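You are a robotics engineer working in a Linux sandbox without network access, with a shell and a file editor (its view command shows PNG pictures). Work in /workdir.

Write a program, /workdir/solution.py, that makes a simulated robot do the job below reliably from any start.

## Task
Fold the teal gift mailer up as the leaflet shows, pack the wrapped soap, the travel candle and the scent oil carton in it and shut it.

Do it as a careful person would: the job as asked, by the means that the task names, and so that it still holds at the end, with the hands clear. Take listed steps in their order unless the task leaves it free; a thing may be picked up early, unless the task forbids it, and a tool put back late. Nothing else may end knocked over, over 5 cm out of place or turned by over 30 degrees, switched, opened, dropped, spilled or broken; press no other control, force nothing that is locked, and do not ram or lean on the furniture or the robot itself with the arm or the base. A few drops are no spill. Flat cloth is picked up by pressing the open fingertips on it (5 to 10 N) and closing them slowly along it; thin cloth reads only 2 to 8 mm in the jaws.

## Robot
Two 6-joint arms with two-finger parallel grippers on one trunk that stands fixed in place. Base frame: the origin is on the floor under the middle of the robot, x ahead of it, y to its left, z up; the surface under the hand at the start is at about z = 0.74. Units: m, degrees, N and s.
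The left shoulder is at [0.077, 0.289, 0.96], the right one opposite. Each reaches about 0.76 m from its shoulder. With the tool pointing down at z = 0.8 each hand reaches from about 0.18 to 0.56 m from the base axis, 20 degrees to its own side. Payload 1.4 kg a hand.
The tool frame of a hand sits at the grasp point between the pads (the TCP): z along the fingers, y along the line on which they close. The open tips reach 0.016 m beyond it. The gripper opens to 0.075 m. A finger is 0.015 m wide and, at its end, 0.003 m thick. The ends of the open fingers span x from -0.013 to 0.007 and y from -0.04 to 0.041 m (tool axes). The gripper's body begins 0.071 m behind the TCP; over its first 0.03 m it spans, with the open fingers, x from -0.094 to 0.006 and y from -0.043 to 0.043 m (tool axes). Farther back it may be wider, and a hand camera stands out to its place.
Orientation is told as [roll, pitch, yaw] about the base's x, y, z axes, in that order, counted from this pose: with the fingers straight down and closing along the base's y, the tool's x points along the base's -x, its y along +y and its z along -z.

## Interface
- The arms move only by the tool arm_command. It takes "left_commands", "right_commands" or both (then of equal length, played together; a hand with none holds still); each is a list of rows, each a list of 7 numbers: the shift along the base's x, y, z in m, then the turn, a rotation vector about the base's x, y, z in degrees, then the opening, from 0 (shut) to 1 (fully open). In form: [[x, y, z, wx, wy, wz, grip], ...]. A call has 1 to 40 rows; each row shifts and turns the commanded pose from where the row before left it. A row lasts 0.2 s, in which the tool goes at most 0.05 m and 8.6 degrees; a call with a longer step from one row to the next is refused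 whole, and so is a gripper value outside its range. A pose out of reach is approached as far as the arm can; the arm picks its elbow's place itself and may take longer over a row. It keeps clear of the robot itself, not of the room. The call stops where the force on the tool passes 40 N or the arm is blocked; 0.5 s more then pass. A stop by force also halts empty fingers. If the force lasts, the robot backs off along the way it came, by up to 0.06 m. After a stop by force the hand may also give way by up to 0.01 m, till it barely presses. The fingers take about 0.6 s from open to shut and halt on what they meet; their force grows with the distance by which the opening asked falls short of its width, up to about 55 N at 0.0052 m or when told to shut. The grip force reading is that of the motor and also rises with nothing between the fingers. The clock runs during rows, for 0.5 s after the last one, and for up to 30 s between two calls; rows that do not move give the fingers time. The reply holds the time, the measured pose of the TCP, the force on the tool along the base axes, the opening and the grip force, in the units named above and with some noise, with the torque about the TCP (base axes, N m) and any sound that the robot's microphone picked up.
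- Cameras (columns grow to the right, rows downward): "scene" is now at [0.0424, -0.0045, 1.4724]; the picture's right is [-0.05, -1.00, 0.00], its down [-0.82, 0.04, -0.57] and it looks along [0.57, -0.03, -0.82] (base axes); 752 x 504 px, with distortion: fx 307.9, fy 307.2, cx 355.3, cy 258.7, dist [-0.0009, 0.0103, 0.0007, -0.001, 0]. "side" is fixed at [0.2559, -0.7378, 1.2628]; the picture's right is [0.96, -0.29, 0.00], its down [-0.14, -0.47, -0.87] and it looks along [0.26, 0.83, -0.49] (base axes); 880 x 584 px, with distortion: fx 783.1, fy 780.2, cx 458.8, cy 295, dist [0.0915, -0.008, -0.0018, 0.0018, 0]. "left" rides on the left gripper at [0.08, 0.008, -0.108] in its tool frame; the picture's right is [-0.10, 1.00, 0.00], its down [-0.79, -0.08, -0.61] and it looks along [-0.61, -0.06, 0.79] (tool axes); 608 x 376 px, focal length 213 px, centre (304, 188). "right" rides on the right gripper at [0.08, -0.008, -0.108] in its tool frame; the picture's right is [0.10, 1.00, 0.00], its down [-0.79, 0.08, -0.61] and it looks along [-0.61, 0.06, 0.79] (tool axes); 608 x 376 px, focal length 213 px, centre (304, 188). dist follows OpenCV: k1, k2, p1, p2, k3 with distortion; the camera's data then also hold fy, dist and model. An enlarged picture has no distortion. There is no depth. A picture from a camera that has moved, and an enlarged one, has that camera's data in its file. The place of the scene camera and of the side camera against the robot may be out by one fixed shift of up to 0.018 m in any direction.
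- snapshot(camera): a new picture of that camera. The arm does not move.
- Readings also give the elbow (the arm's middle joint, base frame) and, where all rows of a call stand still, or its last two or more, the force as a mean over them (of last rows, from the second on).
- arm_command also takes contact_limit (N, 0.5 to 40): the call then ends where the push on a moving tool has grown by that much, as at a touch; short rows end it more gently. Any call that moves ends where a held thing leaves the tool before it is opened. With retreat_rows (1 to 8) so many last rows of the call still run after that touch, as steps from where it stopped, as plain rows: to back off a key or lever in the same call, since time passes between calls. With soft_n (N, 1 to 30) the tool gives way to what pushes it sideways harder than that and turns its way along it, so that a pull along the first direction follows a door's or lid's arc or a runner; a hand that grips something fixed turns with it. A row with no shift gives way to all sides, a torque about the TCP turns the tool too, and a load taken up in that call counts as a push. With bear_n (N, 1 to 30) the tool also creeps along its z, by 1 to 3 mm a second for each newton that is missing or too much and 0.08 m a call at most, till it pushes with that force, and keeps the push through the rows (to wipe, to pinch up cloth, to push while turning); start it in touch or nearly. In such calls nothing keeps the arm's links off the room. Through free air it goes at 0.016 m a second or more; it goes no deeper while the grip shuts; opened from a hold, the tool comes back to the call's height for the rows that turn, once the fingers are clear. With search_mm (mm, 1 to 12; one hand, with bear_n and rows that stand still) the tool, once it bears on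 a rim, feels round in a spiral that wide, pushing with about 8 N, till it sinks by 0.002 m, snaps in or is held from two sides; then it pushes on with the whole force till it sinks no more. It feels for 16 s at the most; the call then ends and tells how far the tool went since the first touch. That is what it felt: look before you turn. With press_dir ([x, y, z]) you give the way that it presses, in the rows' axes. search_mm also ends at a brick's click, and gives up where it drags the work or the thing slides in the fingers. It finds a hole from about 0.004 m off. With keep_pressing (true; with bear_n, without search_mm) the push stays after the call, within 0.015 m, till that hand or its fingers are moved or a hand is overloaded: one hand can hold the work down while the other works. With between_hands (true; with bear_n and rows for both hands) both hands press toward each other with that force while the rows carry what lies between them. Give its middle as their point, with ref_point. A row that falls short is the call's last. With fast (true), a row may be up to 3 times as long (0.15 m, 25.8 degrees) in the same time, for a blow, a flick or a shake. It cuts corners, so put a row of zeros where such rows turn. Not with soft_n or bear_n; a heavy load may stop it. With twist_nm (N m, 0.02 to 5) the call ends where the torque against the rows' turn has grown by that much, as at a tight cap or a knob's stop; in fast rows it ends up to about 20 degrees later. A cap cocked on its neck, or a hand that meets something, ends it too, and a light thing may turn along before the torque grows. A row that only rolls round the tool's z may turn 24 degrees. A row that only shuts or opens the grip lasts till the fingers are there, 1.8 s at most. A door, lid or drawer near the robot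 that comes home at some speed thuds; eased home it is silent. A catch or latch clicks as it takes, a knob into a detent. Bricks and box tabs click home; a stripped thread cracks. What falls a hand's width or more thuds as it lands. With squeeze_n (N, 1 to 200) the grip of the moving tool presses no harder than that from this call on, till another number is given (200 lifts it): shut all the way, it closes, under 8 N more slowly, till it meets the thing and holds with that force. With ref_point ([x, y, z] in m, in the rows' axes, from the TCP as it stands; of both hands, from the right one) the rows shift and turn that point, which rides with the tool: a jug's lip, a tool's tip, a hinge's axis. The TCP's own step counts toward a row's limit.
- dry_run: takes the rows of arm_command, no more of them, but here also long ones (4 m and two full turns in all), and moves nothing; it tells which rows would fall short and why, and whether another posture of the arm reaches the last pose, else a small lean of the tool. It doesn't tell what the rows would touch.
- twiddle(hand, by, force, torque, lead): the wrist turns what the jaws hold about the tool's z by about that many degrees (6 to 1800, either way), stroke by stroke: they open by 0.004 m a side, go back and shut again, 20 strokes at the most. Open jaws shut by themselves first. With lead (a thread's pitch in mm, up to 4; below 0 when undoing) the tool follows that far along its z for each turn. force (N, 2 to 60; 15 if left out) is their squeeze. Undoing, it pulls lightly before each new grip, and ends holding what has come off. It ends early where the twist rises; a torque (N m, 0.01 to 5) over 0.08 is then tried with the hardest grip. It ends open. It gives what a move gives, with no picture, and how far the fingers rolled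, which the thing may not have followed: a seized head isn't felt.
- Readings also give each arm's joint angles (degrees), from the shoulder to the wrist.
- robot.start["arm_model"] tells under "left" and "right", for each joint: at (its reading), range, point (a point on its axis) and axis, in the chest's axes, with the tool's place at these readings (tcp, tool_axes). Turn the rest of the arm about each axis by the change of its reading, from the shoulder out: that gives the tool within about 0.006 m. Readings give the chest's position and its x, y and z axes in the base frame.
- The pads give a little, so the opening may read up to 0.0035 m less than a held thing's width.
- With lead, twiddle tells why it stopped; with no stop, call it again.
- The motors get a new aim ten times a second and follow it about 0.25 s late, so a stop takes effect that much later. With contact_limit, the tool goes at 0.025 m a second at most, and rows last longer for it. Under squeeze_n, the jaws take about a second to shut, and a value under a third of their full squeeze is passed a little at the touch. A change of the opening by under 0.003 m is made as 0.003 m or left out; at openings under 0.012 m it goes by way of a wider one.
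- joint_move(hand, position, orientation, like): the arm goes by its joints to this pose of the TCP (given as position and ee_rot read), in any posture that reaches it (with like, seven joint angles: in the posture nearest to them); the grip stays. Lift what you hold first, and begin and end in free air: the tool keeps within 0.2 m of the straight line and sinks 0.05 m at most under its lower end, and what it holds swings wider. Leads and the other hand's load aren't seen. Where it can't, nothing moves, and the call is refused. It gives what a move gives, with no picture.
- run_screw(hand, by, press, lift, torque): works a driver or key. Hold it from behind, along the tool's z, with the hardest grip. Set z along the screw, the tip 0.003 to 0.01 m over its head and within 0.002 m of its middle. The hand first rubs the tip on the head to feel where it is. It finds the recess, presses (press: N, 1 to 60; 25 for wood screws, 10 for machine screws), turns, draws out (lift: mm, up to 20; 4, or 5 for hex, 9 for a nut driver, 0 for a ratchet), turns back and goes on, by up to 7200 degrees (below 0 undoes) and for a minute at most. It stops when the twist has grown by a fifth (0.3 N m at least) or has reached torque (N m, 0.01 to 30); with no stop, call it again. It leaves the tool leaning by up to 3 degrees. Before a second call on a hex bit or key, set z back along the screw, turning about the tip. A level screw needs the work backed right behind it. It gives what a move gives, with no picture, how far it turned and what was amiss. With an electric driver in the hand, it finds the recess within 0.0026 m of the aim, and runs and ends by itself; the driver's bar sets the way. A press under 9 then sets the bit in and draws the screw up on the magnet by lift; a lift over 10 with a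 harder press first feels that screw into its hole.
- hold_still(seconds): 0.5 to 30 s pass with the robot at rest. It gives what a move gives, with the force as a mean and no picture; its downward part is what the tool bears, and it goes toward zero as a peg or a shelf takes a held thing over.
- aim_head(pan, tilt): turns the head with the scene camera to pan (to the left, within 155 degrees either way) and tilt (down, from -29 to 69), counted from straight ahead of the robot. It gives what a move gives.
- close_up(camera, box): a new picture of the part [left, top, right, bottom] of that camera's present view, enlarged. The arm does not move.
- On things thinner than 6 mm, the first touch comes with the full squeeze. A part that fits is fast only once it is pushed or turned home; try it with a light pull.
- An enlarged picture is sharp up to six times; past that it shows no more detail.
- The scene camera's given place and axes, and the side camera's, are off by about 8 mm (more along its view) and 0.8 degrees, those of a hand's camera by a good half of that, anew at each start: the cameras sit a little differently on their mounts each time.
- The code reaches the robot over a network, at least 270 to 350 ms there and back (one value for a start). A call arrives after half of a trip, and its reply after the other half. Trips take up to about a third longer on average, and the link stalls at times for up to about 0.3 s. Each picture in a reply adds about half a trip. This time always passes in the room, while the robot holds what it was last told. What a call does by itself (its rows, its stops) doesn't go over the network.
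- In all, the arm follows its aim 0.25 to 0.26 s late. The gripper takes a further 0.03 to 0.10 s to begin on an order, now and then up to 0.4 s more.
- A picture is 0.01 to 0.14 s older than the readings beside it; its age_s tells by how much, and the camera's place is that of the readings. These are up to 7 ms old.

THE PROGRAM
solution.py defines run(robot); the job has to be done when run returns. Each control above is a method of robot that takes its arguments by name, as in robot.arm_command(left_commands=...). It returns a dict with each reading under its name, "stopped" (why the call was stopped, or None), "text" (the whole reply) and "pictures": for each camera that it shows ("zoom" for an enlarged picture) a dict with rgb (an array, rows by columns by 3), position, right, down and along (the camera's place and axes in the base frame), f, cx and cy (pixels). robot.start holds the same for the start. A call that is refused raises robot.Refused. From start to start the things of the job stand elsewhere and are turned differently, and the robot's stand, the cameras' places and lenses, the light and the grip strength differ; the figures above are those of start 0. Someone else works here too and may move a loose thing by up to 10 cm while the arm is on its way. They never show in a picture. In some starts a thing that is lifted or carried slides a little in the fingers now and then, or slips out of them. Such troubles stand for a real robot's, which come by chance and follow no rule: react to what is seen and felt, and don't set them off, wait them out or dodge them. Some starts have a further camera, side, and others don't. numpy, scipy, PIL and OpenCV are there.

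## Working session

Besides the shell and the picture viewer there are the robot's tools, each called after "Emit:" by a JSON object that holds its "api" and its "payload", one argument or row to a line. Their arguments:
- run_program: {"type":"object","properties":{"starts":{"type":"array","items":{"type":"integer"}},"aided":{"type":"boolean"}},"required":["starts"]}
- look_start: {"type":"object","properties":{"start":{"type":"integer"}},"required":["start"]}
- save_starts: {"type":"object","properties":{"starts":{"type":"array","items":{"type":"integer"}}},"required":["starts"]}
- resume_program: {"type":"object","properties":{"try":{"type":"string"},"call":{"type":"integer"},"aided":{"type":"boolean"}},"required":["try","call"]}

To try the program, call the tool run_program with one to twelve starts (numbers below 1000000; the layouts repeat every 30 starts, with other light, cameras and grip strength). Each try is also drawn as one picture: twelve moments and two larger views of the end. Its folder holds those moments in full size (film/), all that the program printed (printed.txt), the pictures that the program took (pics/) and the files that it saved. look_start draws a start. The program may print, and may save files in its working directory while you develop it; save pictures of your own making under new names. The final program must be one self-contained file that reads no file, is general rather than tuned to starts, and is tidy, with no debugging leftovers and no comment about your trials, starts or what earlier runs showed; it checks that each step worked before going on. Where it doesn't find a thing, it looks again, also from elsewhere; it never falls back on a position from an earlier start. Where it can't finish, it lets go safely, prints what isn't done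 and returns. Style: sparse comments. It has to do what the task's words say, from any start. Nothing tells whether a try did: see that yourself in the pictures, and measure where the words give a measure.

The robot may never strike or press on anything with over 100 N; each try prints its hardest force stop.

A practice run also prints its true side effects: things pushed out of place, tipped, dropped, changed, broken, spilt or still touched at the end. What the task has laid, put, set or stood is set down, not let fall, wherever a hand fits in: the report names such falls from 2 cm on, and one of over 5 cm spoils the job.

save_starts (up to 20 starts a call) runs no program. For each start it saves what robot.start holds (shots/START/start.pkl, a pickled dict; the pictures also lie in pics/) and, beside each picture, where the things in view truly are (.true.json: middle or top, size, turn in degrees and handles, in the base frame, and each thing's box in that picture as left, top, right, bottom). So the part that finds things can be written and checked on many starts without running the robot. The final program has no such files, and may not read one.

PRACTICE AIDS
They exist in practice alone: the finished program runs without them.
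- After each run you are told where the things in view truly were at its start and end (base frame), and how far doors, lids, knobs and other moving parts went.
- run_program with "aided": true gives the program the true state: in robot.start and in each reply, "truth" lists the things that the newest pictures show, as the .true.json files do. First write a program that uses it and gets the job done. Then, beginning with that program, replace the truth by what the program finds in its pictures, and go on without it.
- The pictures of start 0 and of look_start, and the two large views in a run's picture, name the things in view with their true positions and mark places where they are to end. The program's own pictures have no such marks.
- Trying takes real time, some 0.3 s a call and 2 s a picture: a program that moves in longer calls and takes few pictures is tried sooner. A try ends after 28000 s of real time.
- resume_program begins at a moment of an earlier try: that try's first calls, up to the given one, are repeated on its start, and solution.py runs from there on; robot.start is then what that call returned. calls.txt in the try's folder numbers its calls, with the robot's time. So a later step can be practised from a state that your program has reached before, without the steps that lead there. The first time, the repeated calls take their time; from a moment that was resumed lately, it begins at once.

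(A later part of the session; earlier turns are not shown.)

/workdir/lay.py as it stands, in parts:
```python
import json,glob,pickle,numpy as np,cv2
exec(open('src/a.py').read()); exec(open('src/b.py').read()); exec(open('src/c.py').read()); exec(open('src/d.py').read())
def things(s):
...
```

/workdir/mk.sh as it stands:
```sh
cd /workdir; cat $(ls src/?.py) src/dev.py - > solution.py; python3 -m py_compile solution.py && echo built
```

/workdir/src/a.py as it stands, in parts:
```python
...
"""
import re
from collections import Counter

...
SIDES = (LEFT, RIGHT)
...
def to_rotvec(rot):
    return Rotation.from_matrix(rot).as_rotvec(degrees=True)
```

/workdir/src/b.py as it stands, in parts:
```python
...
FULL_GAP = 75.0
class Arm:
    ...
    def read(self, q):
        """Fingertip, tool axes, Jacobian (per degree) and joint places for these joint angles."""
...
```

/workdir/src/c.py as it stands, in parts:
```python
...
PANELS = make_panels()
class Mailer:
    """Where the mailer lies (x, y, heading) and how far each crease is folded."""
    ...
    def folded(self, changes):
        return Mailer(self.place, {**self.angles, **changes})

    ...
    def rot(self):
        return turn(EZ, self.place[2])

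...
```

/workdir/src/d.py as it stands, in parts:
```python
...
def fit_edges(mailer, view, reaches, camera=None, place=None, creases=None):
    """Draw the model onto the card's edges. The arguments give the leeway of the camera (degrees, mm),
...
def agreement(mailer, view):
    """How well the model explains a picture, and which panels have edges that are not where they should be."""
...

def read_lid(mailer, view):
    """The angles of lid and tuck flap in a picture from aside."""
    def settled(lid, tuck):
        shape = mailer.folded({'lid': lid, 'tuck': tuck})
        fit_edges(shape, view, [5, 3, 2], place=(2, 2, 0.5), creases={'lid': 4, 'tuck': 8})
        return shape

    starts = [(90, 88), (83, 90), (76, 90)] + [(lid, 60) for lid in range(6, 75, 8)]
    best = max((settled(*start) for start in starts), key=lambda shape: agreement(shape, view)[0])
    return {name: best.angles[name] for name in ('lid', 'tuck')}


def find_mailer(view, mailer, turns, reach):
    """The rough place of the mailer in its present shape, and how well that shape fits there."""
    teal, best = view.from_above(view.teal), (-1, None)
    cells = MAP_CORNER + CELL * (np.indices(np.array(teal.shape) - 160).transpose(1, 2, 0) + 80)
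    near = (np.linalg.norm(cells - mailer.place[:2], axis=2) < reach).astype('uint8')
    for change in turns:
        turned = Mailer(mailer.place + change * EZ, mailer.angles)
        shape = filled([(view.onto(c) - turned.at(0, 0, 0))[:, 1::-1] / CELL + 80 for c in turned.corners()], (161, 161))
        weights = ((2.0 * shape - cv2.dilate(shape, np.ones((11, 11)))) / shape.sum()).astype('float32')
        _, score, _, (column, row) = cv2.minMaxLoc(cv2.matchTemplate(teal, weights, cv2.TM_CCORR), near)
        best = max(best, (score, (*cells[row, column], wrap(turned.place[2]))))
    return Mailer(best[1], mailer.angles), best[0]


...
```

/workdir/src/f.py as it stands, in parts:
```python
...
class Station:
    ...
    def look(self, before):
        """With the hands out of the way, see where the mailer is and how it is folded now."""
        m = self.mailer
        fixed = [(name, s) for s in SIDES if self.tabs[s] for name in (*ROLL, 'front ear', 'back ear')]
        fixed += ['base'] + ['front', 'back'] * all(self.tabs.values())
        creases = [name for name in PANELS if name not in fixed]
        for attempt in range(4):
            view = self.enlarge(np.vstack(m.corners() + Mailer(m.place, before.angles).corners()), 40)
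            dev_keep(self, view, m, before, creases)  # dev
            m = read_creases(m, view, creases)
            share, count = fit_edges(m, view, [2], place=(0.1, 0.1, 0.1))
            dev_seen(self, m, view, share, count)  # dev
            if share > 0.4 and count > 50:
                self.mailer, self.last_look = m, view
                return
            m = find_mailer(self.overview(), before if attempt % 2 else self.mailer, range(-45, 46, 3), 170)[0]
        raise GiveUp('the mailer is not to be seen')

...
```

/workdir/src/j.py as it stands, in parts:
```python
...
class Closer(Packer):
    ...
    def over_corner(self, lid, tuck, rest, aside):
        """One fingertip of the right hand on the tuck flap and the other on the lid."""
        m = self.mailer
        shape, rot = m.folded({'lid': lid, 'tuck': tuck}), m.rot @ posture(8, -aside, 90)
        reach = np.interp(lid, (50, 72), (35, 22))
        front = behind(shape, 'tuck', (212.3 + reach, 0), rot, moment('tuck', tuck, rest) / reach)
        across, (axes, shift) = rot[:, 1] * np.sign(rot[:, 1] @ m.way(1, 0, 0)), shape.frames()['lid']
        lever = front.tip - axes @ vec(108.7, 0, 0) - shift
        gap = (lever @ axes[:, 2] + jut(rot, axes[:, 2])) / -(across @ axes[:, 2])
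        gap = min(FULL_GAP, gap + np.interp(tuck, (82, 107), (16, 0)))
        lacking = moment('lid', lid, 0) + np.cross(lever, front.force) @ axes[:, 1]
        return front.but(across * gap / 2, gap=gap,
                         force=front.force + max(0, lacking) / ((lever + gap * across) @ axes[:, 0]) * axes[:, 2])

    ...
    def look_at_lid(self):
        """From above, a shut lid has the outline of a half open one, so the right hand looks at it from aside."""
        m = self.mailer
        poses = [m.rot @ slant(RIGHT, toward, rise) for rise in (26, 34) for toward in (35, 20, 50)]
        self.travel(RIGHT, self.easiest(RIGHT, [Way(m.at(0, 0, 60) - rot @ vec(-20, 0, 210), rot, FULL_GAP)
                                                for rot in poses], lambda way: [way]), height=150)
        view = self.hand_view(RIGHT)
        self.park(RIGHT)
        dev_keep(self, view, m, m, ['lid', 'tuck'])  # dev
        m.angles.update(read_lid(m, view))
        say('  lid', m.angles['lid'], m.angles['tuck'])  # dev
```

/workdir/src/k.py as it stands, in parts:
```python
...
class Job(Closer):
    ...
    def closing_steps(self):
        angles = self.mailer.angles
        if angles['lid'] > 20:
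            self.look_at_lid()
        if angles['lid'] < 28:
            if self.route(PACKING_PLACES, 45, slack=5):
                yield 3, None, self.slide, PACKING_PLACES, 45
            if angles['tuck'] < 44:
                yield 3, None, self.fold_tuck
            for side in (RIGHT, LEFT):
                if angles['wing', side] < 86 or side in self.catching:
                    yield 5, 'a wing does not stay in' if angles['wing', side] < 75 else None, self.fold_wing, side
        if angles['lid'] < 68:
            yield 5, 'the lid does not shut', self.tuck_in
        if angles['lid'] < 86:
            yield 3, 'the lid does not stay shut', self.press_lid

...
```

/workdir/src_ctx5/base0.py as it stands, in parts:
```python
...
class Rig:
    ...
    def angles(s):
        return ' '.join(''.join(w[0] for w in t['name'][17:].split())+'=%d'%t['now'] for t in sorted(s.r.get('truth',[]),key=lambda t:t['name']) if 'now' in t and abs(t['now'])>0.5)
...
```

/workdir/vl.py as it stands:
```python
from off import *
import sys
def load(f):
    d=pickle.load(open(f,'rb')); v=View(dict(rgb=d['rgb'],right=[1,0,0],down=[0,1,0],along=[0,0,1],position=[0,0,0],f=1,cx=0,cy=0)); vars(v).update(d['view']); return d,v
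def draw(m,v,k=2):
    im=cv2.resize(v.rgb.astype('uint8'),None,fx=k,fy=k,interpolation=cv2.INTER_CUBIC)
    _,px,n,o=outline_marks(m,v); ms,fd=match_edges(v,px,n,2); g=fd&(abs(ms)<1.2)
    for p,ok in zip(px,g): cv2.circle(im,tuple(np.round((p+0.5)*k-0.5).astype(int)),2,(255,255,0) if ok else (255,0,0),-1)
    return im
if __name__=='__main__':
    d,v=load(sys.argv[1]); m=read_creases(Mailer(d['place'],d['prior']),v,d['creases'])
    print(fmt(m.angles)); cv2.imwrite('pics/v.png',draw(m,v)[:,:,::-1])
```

View /workdir/pics/v.png

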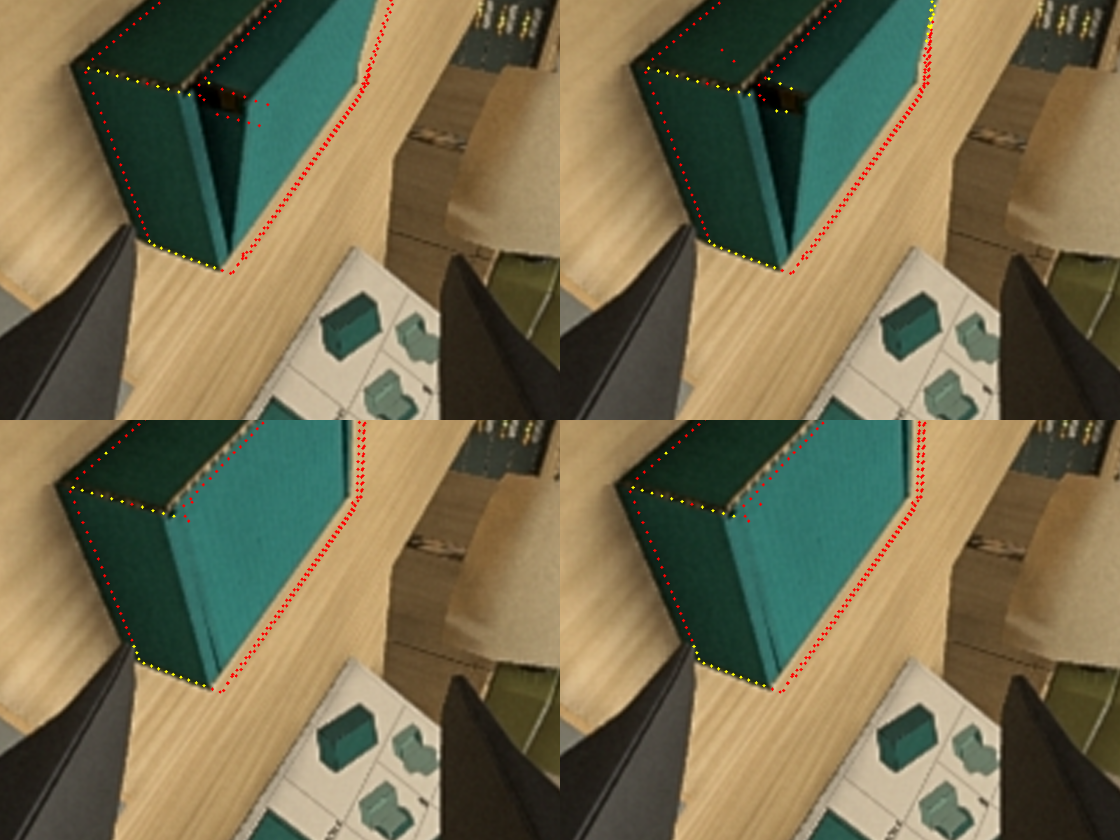

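```bash
cd /workdir && python3 - <<'E'
def sub(f,a,b,n=1):
    s=open(f).read(); assert s.count(a)>=1,(f,a); open(f,'w').write(s.replace(a,b) if n==0 else s.replace(a,b,n))
s=open('src/d.py').read()
a=s.index("def read_lid"); b=s.index("def find_mailer")
s=s[:a]+'''def read_lid(mailer, view):
    """The angles of lid and tuck flap in a hand's picture from aside."""
    def settled(lid, tuck):
        shape, seen = mailer.folded({'lid': lid, 'tuck': tuck}), copy.copy(view)
        fit_edges(shape, seen, [8, 5, 3, 2], camera=(0.7, 3), creases={'lid': 3, **({'tuck': 8} if tuck < 80 else {})})
        return agreement(shape, seen)[0], shape.angles['lid'], shape.angles['tuck']

    starts = [(90, 88), (84, 92), (77, 99), (70, 107)] + [(lid, 60) for lid in range(6, 75, 8)]
    return max(settled(*start) for start in starts)[1:]


'''+s[b:]
open('src/d.py','w').write(s)
sub('src/a.py',"import re\n","import copy\nimport re\n")
sub('src/j.py',"m.angles.update(read_lid(m, view))","m.angles['lid'], m.angles['tuck'] = read_lid(m, view)")
sub('src/f.py',"""        creases = [name for name in PANELS if name not in fixed]""","""        fixed += [('wing', s) for s in SIDES if m.angles['lid'] > 60]
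        creases = [name for name in PANELS if name not in fixed]""")
sub('src/j.py',"        gap = min(FULL_GAP, gap + np.interp(tuck, (82, 107), (16, 0)))","        gap = min(FULL_GAP, min(58, gap) + np.interp(tuck, (82, 107), (16, 0)))")
E
cat > t12.py <<'E'
from vl import *
for f,true in (('429',(76,100)),('439',(92,88))):
    d,v=load(f'runs/061_start3/look_{f}.pkl'); m=Mailer(d['place'],d['prior']).folded({('wing',1):94,('wing',-1):94})
    print(read_lid(m,v),true)
    for lid,tuck in [(90, 88), (84, 92), (77, 99), (70, 107),(62,60),(46,60)]:
        shape, seen = m.folded({'lid': lid, 'tuck': tuck}), copy.copy(v)
        r=fit_edges(shape, seen, [8, 5, 3, 2], camera=(0.7, 3), creases={'lid': 3})
        print('  ',lid,round(shape.angles['lid'],1),round(agreement(shape,seen)[0]),r,seen.eye-v.eye)
E
python3 t12.py
```

```text
(np.float64(76.4728475005692), 88) (76, 100)
   90 76.5 8 (np.float64(0.7915194346289752), 224) [-2.9 -4.  12. ]
   84 76.0 4 (np.float64(0.7801418439716312), 220) [-1.9 -4.5 12.1]
   77 75.9 5 (np.float64(0.7985865724381626), 226) [-1.6 -4.7 12. ]
   70 75.5 0 (np.float64(0.7719298245614035), 220) [-2.2 -4.6 12.8]
   62 60.4 -165 (np.float64(0.548), 137) [-1.6 -5.2 10.6]
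   46 50.3 -352 (np.float64(0.3438485804416404), 109) [-2.5 -3.5 13.2]
(np.float64(87.90951341296217), 88) (92, 88)
   90 87.9 12 (np.float64(0.7414965986394558), 218) [-9.6 -2.7  6.3]
   84 85.1 -1 (np.float64(0.7031802120141343), 199) [-4.9 -4.2 12.4]
   77 83.2 -17 (np.float64(0.7132616487455197), 199) [-3.1 -4.9 13.6]
   70 73.4 -75 (np.float64(0.6223776223776224), 178) [-3.4 -5.6 12.4]
   62 61.0 -199 (np.float64(0.464), 116) [-5.  -5.3  8.4]
   46 48.8 -398 (np.float64(0.322884012539185), 103) [-5.5 -2.3  9.8]
```

```bash
cd /workdir && cat > t12.py <<'E'
from vl import *
ims=[]
for f,true in (('429',(76,100)),('439',(92,88))):
    d,v=load(f'runs/061_start3/look_{f}.pkl'); m=Mailer(d['place'],d['prior']).folded({('wing',1):94,('wing',-1):94,'back':90})
    for lid,tuck in [(90, 88), (84, 92), (77, 99), (70, 107),(62,60)]:
        shape, seen = m.folded({'lid': lid, 'tuck': tuck}), copy.copy(v)
        fit_edges(shape, seen, [10, 8, 5], camera=(1.5, 6))
        r=fit_edges(shape, seen, [5, 3, 2], camera=(1.5, 6), creases={'lid': 3})
        print('  ',lid,round(shape.angles['lid'],1),round(agreement(shape,seen)[0]),r,seen.eye-v.eye,to_rotvec(seen.rot@v.rot.T))
        if lid==(77 if f=='429' else 90): ims.append(draw(shape,seen,3)[0:700,550:1250])
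cv2.imwrite('pics/v.png',cv2.resize(np.hstack(ims),None,fx=0.8,fy=0.8)[:,:,::-1])
E
python3 t12.py
```

```text
   90 89.7 -45 (np.float64(0.7352941176470589), 200) [-2.8 -2.5 18.3] [-0.2  1.6 -0.6]
   84 75.0 36 (np.float64(0.8647686832740213), 243) [-2.3 -3.9 16.7] [ 0.1  1.5 -0.5]
   77 74.9 30 (np.float64(0.8505338078291815), 239) [-1.8 -4.1 16.1] [ 0.2  1.5 -0.4]
   70 74.6 20 (np.float64(0.8439716312056738), 238) [-1.9 -4.2 16.2] [ 0.3  1.6 -0.5]
   62 60.3 -159 (np.float64(0.6116071428571429), 137) [ 0.2 -3.7 17.2] [ 0.3  2.2 -0.5]
   90 89.7 17 (np.float64(0.7925925925925926), 214) [  1.  -13.5  21.3] [1.3 2.8 0.5]
   84 84.4 25 (np.float64(0.7872340425531915), 222) [-2.8 -4.4 20.9] [ 0.2  2.2 -0.8]
   77 82.2 17 (np.float64(0.7793594306049823), 219) [-2.5 -6.1 22.9] [ 0.3  2.6 -0.6]
   70 77.4 -14 (np.float64(0.7127659574468085), 201) [-1.9 -8.2 22.2] [ 0.6  2.6 -0.4]
   62 58.6 -170 (np.float64(0.5844155844155844), 135) [-0.1 -4.1 20.6] [ 0.3  2.7 -0.7]
```

View /workdir/pics/v.png

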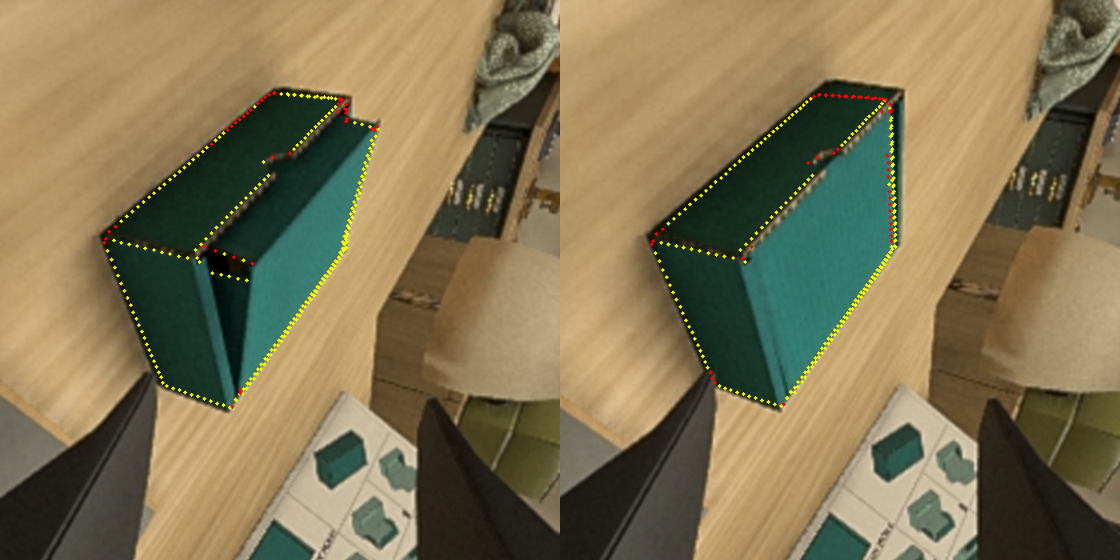

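```bash
cd /workdir && python3 - <<'E'
def sub(f,a,b,n=1):
    s=open(f).read(); assert s.count(a)>=1,(f,a); open(f,'w').write(s.replace(a,b) if n==0 else s.replace(a,b,n))
sub('src/d.py',"fit_edges(shape, seen, [8, 5, 3, 2], camera=(0.7, 3), creases","fit_edges(shape, seen, [10, 8, 5, 3, 2], camera=(0.7, 3), creases")
sub('src/k.py',"""        if angles['lid'] < 86:
""","""        yield 1, None, self.press_lid
        if angles['lid'] < 82:
""")
E
cat > s.py <<'E'
import sys,glob,re
for d in sorted(glob.glob(f'runs/{sys.argv[1]}*')):
    L=open(d+'/printed.txt').read().splitlines(); out=[]
    for l in L:
        if l.startswith('=='): w=l.split(); out.append(f'{w[1]}@{w[3]}')
        elif 'HALTED' in l: out.append('['+l.strip()[7:70]+']')
        elif l.startswith(('Not done','The mailer','END','GIVEUP','Trace')) or 'Error' in l: out.append('\n   '+l[:170])
        elif l.startswith('   posture'): out.append('<p'+l.split()[-1]+'>')
    print(d[5:],' '.join(out),'t=',(re.findall(r't=(\d+)',' '.join(L)) or [0])[-1])
E
sh mk.sh </dev/null
```

```text
built
```

Emit:
{"api": "run_program", "payload": {
  "starts": [0,2,6,10,14,20],
  "aided": true
}}

```text
start 0: the program ran to its end; ended at 828 s after 367 calls; force stops 0; side effects: none; picture: runs/062_start0/film.png
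truly, at the start (base frame, m): teal gift mailer middle [0.413, 0.13, 0.741], turned -81.0 degrees; wrapped soap middle [0.474, -0.154, 0.759], turned 101.0 degrees; teal gift mailer inside top [0.417, 0.131, 0.743], turned -81.0 degrees; travel candle middle [0.385, -0.163, 0.761], turned 98.0 degrees; scent oil carton middle [0.302, -0.182, 0.761], turned 93.0 degrees; teal gift mailer front wall middle [0.332, 0.117, 0.741], turned to 0.0 degrees (shut 90.0, open 0.0); teal gift mailer left front ear middle [0.316, 0.23, 0.741], turned to -0.0 degrees (shut 90.0, open 0.0); teal gift mailer right front ear middle [0.351, 0.005, 0.741], turned to -0.0 degrees (shut 90.0, open 0.0); teal gift mailer left outer wall middle [0.394, 0.249, 0.741], turned to -0.0 degrees (shut 90.0, open 0.0); teal gift mailer right outer wall middle [0.431, 0.01, 0.741], turned to -0.0 degrees (shut 90.0, open 0.0); teal gift mailer left wall top middle [0.389, 0.28, 0.741], turned to 0.0 degrees (shut 90.0, open 0.0); gift goods board middle [0.385, -0.167, 0.744], turned 98.0 degrees; teal gift mailer back wall middle [0.493, 0.143, 0.741], turned to -0.0 degrees (shut 90.0, open 0.0); teal gift mailer right wall top middle [0.436, -0.02, 0.741], turned to 0.0 degrees (shut 90.0, open 0.0); teal gift mailer left inner wall middle [0.385, 0.31, 0.741], turned to 0.0 degrees (shut 90.0, open 0.0); teal gift mailer left back ear middle [0.474, 0.254, 0.741], turned to 0.0 degrees (shut 90.0, open 0.0)
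truly, at the end (base frame, m): teal gift mailer middle [0.412, 0.067, 0.741], turned -83.0 degrees; wrapped soap middle [0.474, -0.154, 0.759], turned 101.0 degrees; teal gift mailer inside top [0.416, 0.067, 0.743], turned -83.0 degrees; travel candle middle [0.385, -0.163, 0.761], turned 98.0 degrees; scent oil carton middle [0.302, -0.182, 0.761], turned 93.0 degrees; teal gift mailer left inner wall middle [0.395, 0.2, 0.818], turned to 14.2 degrees (shut 90.0, open 0.0); teal gift mailer left wall top middle [0.396, 0.194, 0.788], turned to 14.5 degrees (shut 90.0, open 0.0); teal gift mailer left outer wall middle [0.398, 0.176, 0.763], turned to 51.8 degrees (shut 90.0, open 0.0); teal gift mailer left front ear middle [0.37, 0.153, 0.768], turned to 87.2 degrees (shut 90.0, open 0.0); teal gift mailer left lid wing middle [0.441, 0.152, 0.851], turned to 93.5 degrees (shut 90.0, open 0.0); gift goods board middle [0.385, -0.167, 0.744], turned 98.0 degrees; teal gift mailer left back ear middle [0.432, 0.158, 0.769], turned to 93.2 degrees (shut 90.0, open 0.0); teal gift mailer front wall middle [0.358, 0.06, 0.769], turned to 88.8 degrees (shut 90.0, open 0.0); teal gift mailer tuck flap middle [0.475, 0.075, 0.925], turned to -0.0 degrees (shut 90.0, open 0.0); teal gift mailer lid middle [0.471, 0.074, 0.849], turned to -1.2 degrees (shut 90.0, open 0.0)
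truly, parts that move: teal gift mailer front wall turns from 90 (shut) to 0 (open) degrees: 0 at the start, 0 to 150 on the way, 88.8 at the end; teal gift mailer left front ear turns from 90 (shut) to 0 (open) degrees: -0 at the start, -38.9 to 153.2 on the way, 87.2 at the end; teal gift mailer right front ear turns from 90 (shut) to 0 (open) degrees: -0 at the start, -38.9 to 165.6 on the way, 89.5 at the end; teal gift mailer left outer wall turns from 90 (shut) to 0 (open) degrees: -0 at the start, -0.6 to 91.1 on the way, 51.8 at the end; teal gift mailer right outer wall turns from 90 (shut) to 0 (open) degrees: -0 at the start, -0.1 to 90.5 on the way, 89.5 at the end; teal gift mailer left wall top turns from 90 (shut) to 0 (open) degrees: 0 at the start, 0 to 30.6 on the way, 14.5 at the end; teal gift mailer back wall turns from 90 (shut) to 0 (open) degrees: -0 at the start, -0.1 to 149.2 on the way, 87.9 at the end; teal gift mailer right wall top turns from 90 (shut) to 0 (open) degrees: 0 at the start, -0.1 to 94.9 on the way, 83.2 at the end
[398.  50.   7.] 
  down 10.7 31.2 l:[  1. 119.  28.] F[  1.   -4.6 -17.2] | Lto=25 Lin=9 | [398.  50.   7.] 
  pinched 0.0 l:[  1. 105.  20.] F[-0.6 -1.9 -0.9] | Lfrea=91 Lbaea=94 Lto=17 Lin=23 | [398.  49.   7.] 
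   HALTED the side wall is not in the jaws
  look 302 [410.   69.8   7.7] 0.77/236 Lwi=93 | off [12.  19.8  0.7] Lto 19!=12 Lin 14!=18
== slide2 call 302 t=697
   route [410.   69.8   7.7] [428. 108.   6.] 3
  look 311 [427.  103.3   6.3] 0.81/239  | off [12.  20.3  0.3] Lto 19!=12 Lin 14!=18
== roll_side4 call 311 t=719
  rolled l:[ -7. 112.  51.] F[-0.3 -2.9 -3.8] | Lto=15 Lin=12 Lwi=93 Rto=83 Rin=96 | [414.  75.   6.] 
  bent l:[ -7. 111.  47.] F[ 2.6 -3.7 -8.1] | Lto=16 Lin=13 | [414.  75.   6.] 
  down 1.0 30.9 l:[ -2. 115.  36.] F[  5.4  -5.3 -15.4] | Lfrea=98 Lbaea=99 Lto=24 Lin=7 | [414.  75.   6.] 
  down 4.7 30.9 l:[ -1. 116.  33.] F[  3.8  -5.1 -16.1] | Lfrea=103 Lbaea=104 Lto=25 | [414.  75.   6.] 
  down 7.7 30.9 l:[ -0. 117.  31.] F[  2.8  -4.9 -16.9] | Lfrea=105 Lbaea=106 Lto=26 Lin=6 | [414.  75.   6.] 
  down 10.2 30.9 l:[ -0. 117.  29.] F[  1.8  -4.6 -17.4] | Lfrea=106 Lbaea=107 Lto=28 Lin=5 | [414.  75.   6.] 
  pinched 0.0 l:[  0. 101.  22.] F[ 0.5 -1.6 -2.9] | Lfrea=94 Lbaea=95 Lto=18 Lin=20 | [414.  75.   6.] 
   HALTED the side wall is not in the jaws
  look 338 [426.1  95.4   7.1] 0.84/248 Lto=21 Lin=11 | off [12.1 20.4  1.1] Lto 21!=13 Lin 11!=16
== roll_side5 call 338 t=770
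  rolled l:[ -4. 106.  68.] F[  4.1  -2.7 -14.7] | Lfrea=91 Lbaea=93 Lto=15 Lin=6 | [412.  67.   7.] 
  bent l:[ -6. 110.  47.] F[ 2.2 -3.7 -7.7] | Lto=16 Lin=13 | [412.  67.   7.] 
  down 1.0 33.0 l:[ -0. 115.  36.] F[  4.9  -5.5 -15.1] | Lfrea=98 Lbaea=99 Lto=26 Lin=6 | [412.  66.   7.] 
  down 4.8 32.8 l:[  1. 116.  33.] F[  3.4  -5.2 -15.8] | Lfrea=102 Lbaea=103 Lto=28 | [412.  66.   7.] 
  down 7.8 32.8 l:[  1. 118.  29.] F[  2.   -5.  -15.4] | Lfrea=104 Lbaea=106 Lto=29 Lin=4 | [412.  66.   7.] 
  down 9.9 32.8 l:[  1. 117.  29.] F[  1.7  -4.7 -16.9] | Lfrea=106 Lbaea=107 Lto=31 Lin=2 | [412.  66.   7.] 
  pinched 0.0 l:[  2. 103.  21.] F[-0.5 -1.9 -1.5] | Lfrea=91 Lbaea=93 Lto=20 Lin=18 | [412.  66.   7.] 
   HALTED the side wall is not in the jaws
  look 365 [424.5  87.1   8.1] 0.84/240  | off [12.5 20.1  1.1] Lto 21!=14 Lin 11!=14
Not done: the mailer is not folded, not packed, not shut (a side wall does not lock).
== end call 367 t=828
END front=89 back=88 Lfrea=87 Lbaea=93 Lou=52 Lto=14 Lin=14 Lwi=94 Rfrea=90 Rbaea=89 Rou=90 Rto=83 Rin=96

start 2: the program ran to its end; ended at 889 s after 382 calls; force stops 2, the hardest at 43 N; side effects: none; picture: runs/062_start2/film.png
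truly, at the start (base frame, m): teal gift mailer middle [0.455, 0.201, 0.741], turned -97.0 degrees; wrapped soap middle [0.475, -0.156, 0.759], turned -35.0 degrees; teal gift mailer inside top [0.459, 0.2, 0.743], turned -97.0 degrees; travel candle middle [0.534, -0.087, 0.761], turned -38.0 degrees; scent oil carton middle [0.581, -0.016, 0.761], turned -43.0 degrees; teal gift mailer front wall middle [0.375, 0.211, 0.741], turned to 0.0 degrees (shut 90.0, open 0.0); teal gift mailer right front ear middle [0.361, 0.098, 0.741], turned to -0.0 degrees (shut 90.0, open 0.0); teal gift mailer left front ear middle [0.39, 0.324, 0.741], turned to -0.0 degrees (shut 90.0, open 0.0); teal gift mailer right outer wall middle [0.439, 0.081, 0.741], turned to -0.0 degrees (shut 90.0, open 0.0); teal gift mailer left outer wall middle [0.471, 0.321, 0.741], turned to -0.0 degrees (shut 90.0, open 0.0); teal gift mailer right wall top middle [0.435, 0.05, 0.741], turned to 0.0 degrees (shut 90.0, open 0.0); teal gift mailer left wall top middle [0.475, 0.351, 0.741], turned to 0.0 degrees (shut 90.0, open 0.0); teal gift mailer back wall middle [0.536, 0.19, 0.741], turned to -0.0 degrees (shut 90.0, open 0.0); teal gift mailer right inner wall middle [0.431, 0.02, 0.741], turned to 0.0 degrees (shut 90.0, open 0.0); teal gift mailer right back ear middle [0.52, 0.078, 0.741], turned to 0.0 degrees (shut 90.0, open 0.0); teal gift mailer left inner wall middle [0.479, 0.381, 0.741], turned to 0.0 degrees (shut 90.0, open 0.0)
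truly, at the end (base frame, m): teal gift mailer middle [0.405, 0.092, 0.741], turned -84.0 degrees; wrapped soap middle [0.475, -0.156, 0.759], turned -35.0 degrees; teal gift mailer inside top [0.409, 0.092, 0.743], turned -84.0 degrees; travel candle middle [0.544, -0.059, 0.761], turned -38.0 degrees; scent oil carton middle [0.581, -0.016, 0.761], turned -43.0 degrees; teal gift mailer left inner wall middle [0.391, 0.232, 0.815], turned to 8.6 degrees (shut 90.0, open 0.0); teal gift mailer left wall top middle [0.392, 0.222, 0.786], turned to 15.0 degrees (shut 90.0, open 0.0); teal gift mailer left outer wall middle [0.394, 0.203, 0.762], turned to 48.7 degrees (shut 90.0, open 0.0); teal gift mailer left front ear middle [0.365, 0.179, 0.768], turned to 88.6 degrees (shut 90.0, open 0.0); teal gift mailer left lid wing middle [0.435, 0.176, 0.851], turned to 92.7 degrees (shut 90.0, open 0.0); teal gift mailer left back ear middle [0.427, 0.184, 0.768], turned to 92.4 degrees (shut 90.0, open 0.0); teal gift mailer front wall middle [0.35, 0.086, 0.769], turned to 88.4 degrees (shut 90.0, open 0.0); teal gift mailer tuck flap middle [0.467, 0.098, 0.925], turned to -0.0 degrees (shut 90.0, open 0.0); teal gift mailer lid middle [0.463, 0.098, 0.849], turned to -0.9 degrees (shut 90.0, open 0.0)
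truly, parts that move: teal gift mailer front wall turns from 90 (shut) to 0 (open) degrees: 0 at the start, 0 to 152.2 on the way, 88.4 at the end; teal gift mailer right front ear turns from 90 (shut) to 0 (open) degrees: -0 at the start, -46.7 to 167.6 on the way, 89.5 at the end; teal gift mailer left front ear turns from 90 (shut) to 0 (open) degrees: -0 at the start, -46.7 to 152.2 on the way, 88.6 at the end; teal gift mailer right outer wall turns from 90 (shut) to 0 (open) degrees: -0 at the start, -0.1 to 90.5 on the way, 89.6 at the end; teal gift mailer left outer wall turns from 90 (shut) to 0 (open) degrees: -0 at the start, -0.9 to 91.1 on the way, 48.7 at the end; teal gift mailer right wall top turns from 90 (shut) to 0 (open) degrees: 0 at the start, -0.1 to 95.4 on the way, 84.2 at the end; teal gift mailer left wall top turns from 90 (shut) to 0 (open) degrees: 0 at the start, 0 to 31.1 on the way, 15 at the end; teal gift mailer back wall turns from 90 (shut) to 0 (open) degrees: -0 at the start, -0 to 148.7 on the way, 88 at the end
rea 94!=89 Lbaea 102!=92 Lou 94!=52 Lto 80!=15 Lin 100!=12 Lwi 102!=93 Rto 80!=84 Rin 100!=95 Rwi 6!=0
  look 321 [411.6  16.5  14.6] 0.67/195 front=86 back=88 lid=-1 tuck=-0 Lfrea=90 Lbaea=82 Lou=48 Lto=26 Lin=7 Lwi=83 Rwi=1 | off [ 16.6 -12.5  -0.4] Lbaea 82!=92 Lou 48!=52 Lto 26!=15 Lin 7!=12 Lwi 83!=93 Rto 80!=84 Rin 100!=95
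== slide3 call 321 t=753
   route [411.6  16.5  14.6] [420.  84.   6.] 4
  look 330 [423.3  82.    5.8] 0.78/228 Lbaea=92 Lou=44 Lwi=93 | off [ 17.3 -12.   -0.2] Lou 44!=48 Lto 26!=15 Lin 6!=11
== roll_side4 call 330 t=778
   confirm 107.9
  rolled l:[ -8. 110.  54.] F[ 0.7 -2.9 -6.3] | Lto=17 Lin=9 | [403.  86.   7.] 
  bent l:[ -9. 110.  47.] F[ 3.  -3.7 -8.8] | Lin=11 | [403.  86.   7.] 
  down 1.0 31.5 l:[ -4. 115.  35.] F[  5.6  -5.4 -15.6] | Lfrea=100 Lbaea=101 Lto=30 Lin=2 | [403.  86.   7.] 
  down 4.5 31.3 l:[ -3. 116.  33.] F[  4.1  -5.  -16.4] | Lfrea=104 Lbaea=105 | [403.  86.   7.] 
  down 7.5 31.5 l:[ -2. 117.  30.] F[  2.9  -4.9 -16.8] | Lfrea=106 Lbaea=107 | [403.  86.   7.] 
  down 9.8 31.3 l:[ -2. 118.  30.] F[  2.9  -4.7 -19.2] |  | [403.  86.   7.] 
  pinched 0.0 l:[ -2. 103.  22.] F[ 1.  -2.  -3.6] | Lfrea=95 Lbaea=96 Lto=22 Lin=13 | [403.  86.   8.] 
   HALTED the side wall is not in the jaws
  look 357 [419.7  73.6   7.4] 0.75/216 Lou=48 | off [ 16.7 -12.4  -0.6] Lou 48!=52 Lto 25!=15 Lin 5!=10
== roll_side5 call 357 t=828
  ! 364 arm_command stopped in row 15 (left hand): the force on the tool passed its limit at 40 N (the readings are from after the stop); the commanded pose is now the measured one []
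   HALTED stopped in row 15 (left hand): the force on the tool passed its limit at 40 N (the readings are from after the stop); the commanded pose is now the measured one
  look 369 [415.3  68.1   7.1] 0.05/13 front=60 back=-2 tuck=4 Lbaea=102 Lou=61 Lto=29 Rwi=4 | off [  3.3  21.1 -10.9] Lbaea 102!=92 Lou 61!=52 Lto 29!=15 Lin 6!=9 Rto 80!=84
  look 371 [429.1  32.   17.8] 0.58/175 front=86 back=90 tuck=-3 Lbaea=92 Lou=46 Lto=26 Lwi=90 Rwi=-6 | off [ 17.1 -15.   -0.2] Lou 46!=52 Lto 26!=15 Lin 5!=9 Lwi 90!=93 Rto 80!=84
== slide4 call 371 t=860
   route [429.1  32.   17.8] [420.  84.   6.] 4
  look 380 [421.6  79.5   5.6] 0.78/230 Lwi=93 Rwi=2 | off [ 16.6 -12.5  -0.4] Lou 45!=49 Lto 25!=15 Lin 4!=9
Not done: the mailer is not folded, not packed, not shut (a side wall does not lock).
== end call 382 t=889
END front=88 back=88 Lfrea=89 Lbaea=92 Lou=49 Lto=15 Lin=9 Lwi=93 Rfrea=90 Rbaea=90 Rou=90 Rto=84 Rin=96

start 6: the program ran to its end; ended at 616 s after 251 calls; force stops 0; side effects: gift mailer right side is still touched; gift mailer right inner is still touched; picture: runs/062_start6/film.png
truly, at the start (base frame, m): teal gift mailer middle [0.383, 0.332, 0.741], turned -63.0 degrees; wrapped soap middle [0.345, -0.182, 0.759], turned -21.0 degrees; teal gift mailer inside top [0.387, 0.334, 0.743], turned -63.0 degrees; travel candle middle [0.384, -0.101, 0.761], turned -24.0 degrees; scent oil carton middle [0.412, -0.02, 0.761], turned -29.0 degrees; teal gift mailer front wall middle [0.311, 0.295, 0.741], turned to 0.0 degrees (shut 90.0, open 0.0); teal gift mailer right front ear middle [0.363, 0.194, 0.741], turned to -0.0 degrees (shut 90.0, open 0.0); teal gift mailer right outer wall middle [0.438, 0.224, 0.741], turned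 to -0.0 degrees (shut 90.0, open 0.0); teal gift mailer right wall top middle [0.452, 0.197, 0.741], turned to 0.0 degrees (shut 90.0, open 0.0); teal gift mailer back wall middle [0.456, 0.369, 0.741], turned to -0.0 degrees (shut 90.0, open 0.0); teal gift mailer left front ear middle [0.261, 0.397, 0.741], turned to -0.0 degrees (shut 90.0, open 0.0); teal gift mailer right back ear middle [0.506, 0.267, 0.741], turned to 0.0 degrees (shut 90.0, open 0.0); teal gift mailer right inner wall middle [0.466, 0.17, 0.741], turned to 0.0 degrees (shut 90.0, open 0.0); teal gift mailer left outer wall middle [0.329, 0.44, 0.741], turned to -0.0 degrees (shut 90.0, open 0.0); teal gift mailer left wall top middle [0.315, 0.467, 0.741], turned to 0.0 degrees (shut 90.0, open 0.0); teal gift mailer left back ear middle [0.404, 0.469, 0.741], turned to 0.0 degrees (shut 90.0, open 0.0)
truly, at the end (base frame, m): teal gift mailer middle [0.229, -0.367, 0.878], turned -82.0 degrees; wrapped soap middle [0.344, -0.182, 0.759], turned -21.0 degrees; teal gift mailer inside top [0.232, -0.367, 0.876], turned -82.0 degrees; travel candle middle [0.332, -0.039, 0.761], turned 104.0 degrees; scent oil carton middle [0.412, -0.02, 0.761], turned -29.0 degrees; teal gift mailer right inner wall middle [0.275, -0.431, 0.922], turned to 91.6 degrees (shut 90.0, open 0.0); teal gift mailer right front ear middle [0.239, -0.451, 0.936], turned to 87.2 degrees (shut 90.0, open 0.0); teal gift mailer right wall top middle [0.284, -0.455, 0.93], turned to 30.9 degrees (shut 90.0, open 0.0); teal gift mailer right outer wall middle [0.262, -0.458, 0.909], turned to 80.5 degrees (shut 90.0, open 0.0); teal gift mailer right back ear middle [0.286, -0.451, 0.885], turned to 87.2 degrees (shut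 90.0, open 0.0); teal gift mailer front wall middle [0.208, -0.362, 0.939], turned to 80.7 degrees (shut 90.0, open 0.0); teal gift mailer back wall middle [0.288, -0.362, 0.854], turned to 80.7 degrees (shut 90.0, open 0.0); teal gift mailer right lid wing middle [0.368, -0.447, 0.912], turned to 0.0 degrees (shut 90.0, open 0.0); teal gift mailer lid middle [0.353, -0.347, 0.898], turned to 0.8 degrees (shut 90.0, open 0.0); teal gift mailer tuck flap middle [0.415, -0.332, 0.94], turned to -0.0 degrees (shut 90.0, open 0.0); teal gift mailer left front ear middle [0.183, -0.254, 0.93], turned to -28.5 degrees (shut 90.0, open 0.0)
truly, parts that move: teal gift mailer front wall turns from 90 (shut) to 0 (open) degrees: 0 at the start, 0 to 151.3 on the way, 80.7 at the end; teal gift mailer right front ear turns from 90 (shut) to 0 (open) degrees: -0 at the start, -42.8 to 169.5 on the way, 87.2 at the end; teal gift mailer right outer wall turns from 90 (shut) to 0 (open) degrees: -0 at the start, -0.1 to 90.5 on the way, 80.5 at the end; teal gift mailer right wall top turns from 90 (shut) to 0 (open) degrees: 0 at the start, -2.9 to 66.9 on the way, 30.9 at the end; teal gift mailer back wall turns from 90 (shut) to 0 (open) degrees: -0 at the start, -0 to 149.4 on the way, 80.7 at the end; teal gift mailer left front ear turns from 90 (shut) to 0 (open) degrees: -0 at the start, -42.8 to -0 on the way, -28.5 at the end; teal gift mailer right back ear turns from 90 (shut) to 0 (open) degrees: 0 at the start, -28.1 to 163.8 on the way, 87.2 at the end; teal gift mailer right inner wall turns from 90 (shut) to 0 (open) degrees: 0 at the start, 0 to 129.8 on the way, 91.6 at the end
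 in the jaws
  look 209 [392.  276.5  18.2] 0.83/279 front=77 Rto=5 | off [-10.   17.5   0.2] back 83!=86 lid 5!=1 Lin 6!=0 Rfrea 89!=71
== roll_side-3 call 209 t=526
  rolled r:[ -3. -85.  53.] F[-0.4 -1.4 -2.7] | front=78 Rfrea=89 Rou=85 Rto=14 Rin=109 | [403. 260.  19.] 
  bent r:[ -5. -80.  38.] F[-0.  -1.1 -0.4] | front=79 Rou=89 Rto=13 Rin=125 | [403. 260.  19.] 
  down 1.0 31.9 r:[ -3. -78.  25.] F[ 2.   0.4 -2.5] | Rfrea=90 Rou=90 Rto=18 Rin=130 | [403. 260.  19.] 
  down 2.1 32.1 r:[ -2. -77.  21.] F[ 1.5  0.4 -2.7] | Rto=20 | [403. 260.  19.] 
  ! 225 arm_command stopped in row 5 (right hand): the held thing left the tool; the commanded pose is now the measured one []
  pinched 8.4 r:[ -1. -91.  19.] F[-0.4 -0.2 -0.5] | front=80 Rto=57 Rin=122 | [404. 261.  18.] 
  tilt 0 8.4 r:[ -3. -85.  20.] F[  0.1  -0.6 -16.3] | lid=1 Rto=59 Rin=120 | [401. 260.  19.] 
  tilt 9 11.3 r:[ -4. -84.  19.] F[ -1.9  -6.5 -11.9] | Rto=63 Rin=116 | [402. 260.  19.] 
  tilt 14 14.7 r:[ -3. -86.  19.] F[ -2.2  -6.3 -11.1] | front=81 Rto=65 Rin=115 | [403. 260.  20.] 
  tilt 18 17.2 r:[  0. -86.  20.] F[ -2.7  -6.3 -10.2] | Rto=66 Rin=114 | [403. 260.  20.] 
  tilt 22 18.9 r:[  1. -87.  20.] F[-2.3 -5.9 -9.3] | Rto=67 | [403. 260.  20.] 
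  look 242 [392.  276.5  18.2] 0.00/0 front=60 back=96 lid=36 tuck=78 Lfrea=6 Lbaea=78 Lou=108 Lto=108 Lin=42 Lwi=30 Rou=84 Rto=80 Rin=100 Rwi=102 | off [161.  644.5  10.2] front 60!=80 back 96!=81 lid 36!=1 tuck 78!=-0 Lfrea 6!=-28 Rou 84!=81 Rto 80!=31 Rin 100!=92 Rwi 102!=0
  look 244 [428.  328.   36.2] 0.00/0 tuck=-0 Lbaea=102 Lou=96 Lto=0 Lin=6 Lwi=18 Rou=96 Rwi=90 | off [197.  696.   28.2] front 60!=80 back 96!=81 lid 36!=1 Lfrea 6!=-28 Rou 96!=80 Rto 80!=31 Rin 100!=92 Rwi 90!=0
  look 246 [560.4 302.1  35.2] 0.00/0 front=48 back=-0 lid=-4 tuck=-30 Lbaea=90 Lto=120 Lin=54 Lwi=90 Rfrea=6 Rbaea=102 Rou=108 Rto=120 Rin=54 Rwi=102 | off [329.4 670.1  27.2] front 48!=81 back -0!=81 lid -4!=1 tuck -30!=-0 Lfrea 6!=-28 Rfrea 6!=87 Rbaea 102!=87 Rou 108!=80 Rto 120!=31 Rin 54!=92 Rwi 102!=0
  look 248 [352.  112.   18.2] 0.00/0 front=72 back=96 lid=24 tuck=-0 Lbaea=102 Lto=-2 Lin=6 Lwi=6 Rfrea=90 Rbaea=90 Rou=120 Rto=84 Rin=100 Rwi=2 | off [121.  480.   10.2] front 72!=81 back 96!=81 lid 24!=1 Lfrea 6!=-28 Rou 120!=80 Rto 84!=31 Rin 100!=92
Not done: the mailer is not folded, not packed, not shut (the mailer is not to be seen).
== end call 251 t=616
END front=81 back=81 Lfrea=-28 Lbaea=-13 Lwi=12 Rfrea=87 Rbaea=87 Rou=80 Rto=31 Rin=92

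start 10: the program ran to its end; ended at 991 s after 464 calls; force stops 1, the hardest at 40 N; side effects: none; picture: runs/062_start10/film.png
truly, at the start (base frame, m): teal gift mailer middle [0.322, 0.096, 0.741], turned -50.0 degrees; wrapped soap middle [0.399, -0.338, 0.759], turned 22.0 degrees; teal gift mailer inside top [0.325, 0.099, 0.743], turned -50.0 degrees; travel candle middle [0.373, -0.252, 0.761], turned 19.0 degrees; scent oil carton middle [0.339, -0.174, 0.761], turned 14.0 degrees; gift goods board middle [0.37, -0.253, 0.744], turned 19.0 degrees; teal gift mailer front wall middle [0.26, 0.044, 0.741], turned to 0.0 degrees (shut 90.0, open 0.0); teal gift mailer left front ear middle [0.188, 0.132, 0.741], turned to -0.0 degrees (shut 90.0, open 0.0); teal gift mailer right front ear middle [0.333, -0.042, 0.741], turned to -0.0 degrees (shut 90.0, open 0.0); teal gift mailer left outer wall middle [0.245, 0.189, 0.741], turned to -0.0 degrees (shut 90.0, open 0.0); teal gift mailer right outer wall middle [0.4, 0.003, 0.741], turned to -0.0 degrees (shut 90.0, open 0.0); teal gift mailer back wall middle [0.385, 0.148, 0.741], turned to -0.0 degrees (shut 90.0, open 0.0); teal gift mailer left wall top middle [0.225, 0.213, 0.741], turned to -0.0 degrees (shut 90.0, open 0.0); teal gift mailer right wall top middle [0.419, -0.021, 0.741], turned to 0.0 degrees (shut 90.0, open 0.0); teal gift mailer left back ear middle [0.312, 0.235, 0.741], turned to 0.0 degrees (shut 90.0, open 0.0); teal gift mailer right back ear middle [0.457, 0.06, 0.741], turned to 0.0 degrees (shut 90.0, open 0.0)
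truly, at the end (base frame, m): teal gift mailer middle [0.421, 0.107, 0.741], turned -83.0 degrees; wrapped soap middle [0.419, 0.062, 0.753], turned 8.0 degrees; teal gift mailer inside top [0.425, 0.108, 0.743], turned -83.0 degrees; travel candle middle [0.433, 0.121, 0.755], turned 16.0 degrees; scent oil carton middle [0.412, 0.161, 0.755], turned 9.0 degrees; gift goods board middle [0.37, -0.253, 0.744], turned 19.0 degrees; teal gift mailer left wall top middle [0.41, 0.197, 0.796], turned to 92.7 degrees (shut 90.0, open 0.0); teal gift mailer left front ear middle [0.38, 0.193, 0.768], turned to 89.5 degrees (shut 90.0, open 0.0); teal gift mailer left outer wall middle [0.41, 0.2, 0.769], turned to 89.5 degrees (shut 90.0, open 0.0); teal gift mailer left inner wall middle [0.411, 0.193, 0.769], turned to 86.5 degrees (shut 90.0, open 0.0); teal gift mailer left lid wing middle [0.412, 0.187, 0.774], turned to 94.7 degrees (shut 90.0, open 0.0); teal gift mailer left back ear middle [0.44, 0.2, 0.767], turned to 89.5 degrees (shut 90.0, open 0.0); teal gift mailer front wall middle [0.367, 0.1, 0.769], turned to 89.2 degrees (shut 90.0, open 0.0); teal gift mailer tuck flap middle [0.37, 0.101, 0.768], turned to 88.3 degrees (shut 90.0, open 0.0); teal gift mailer lid middle [0.422, 0.107, 0.794], turned to 91.2 degrees (shut 90.0, open 0.0); teal gift mailer back wall middle [0.474, 0.114, 0.769], turned to 91.3 degrees (shut 90.0, open 0.0)
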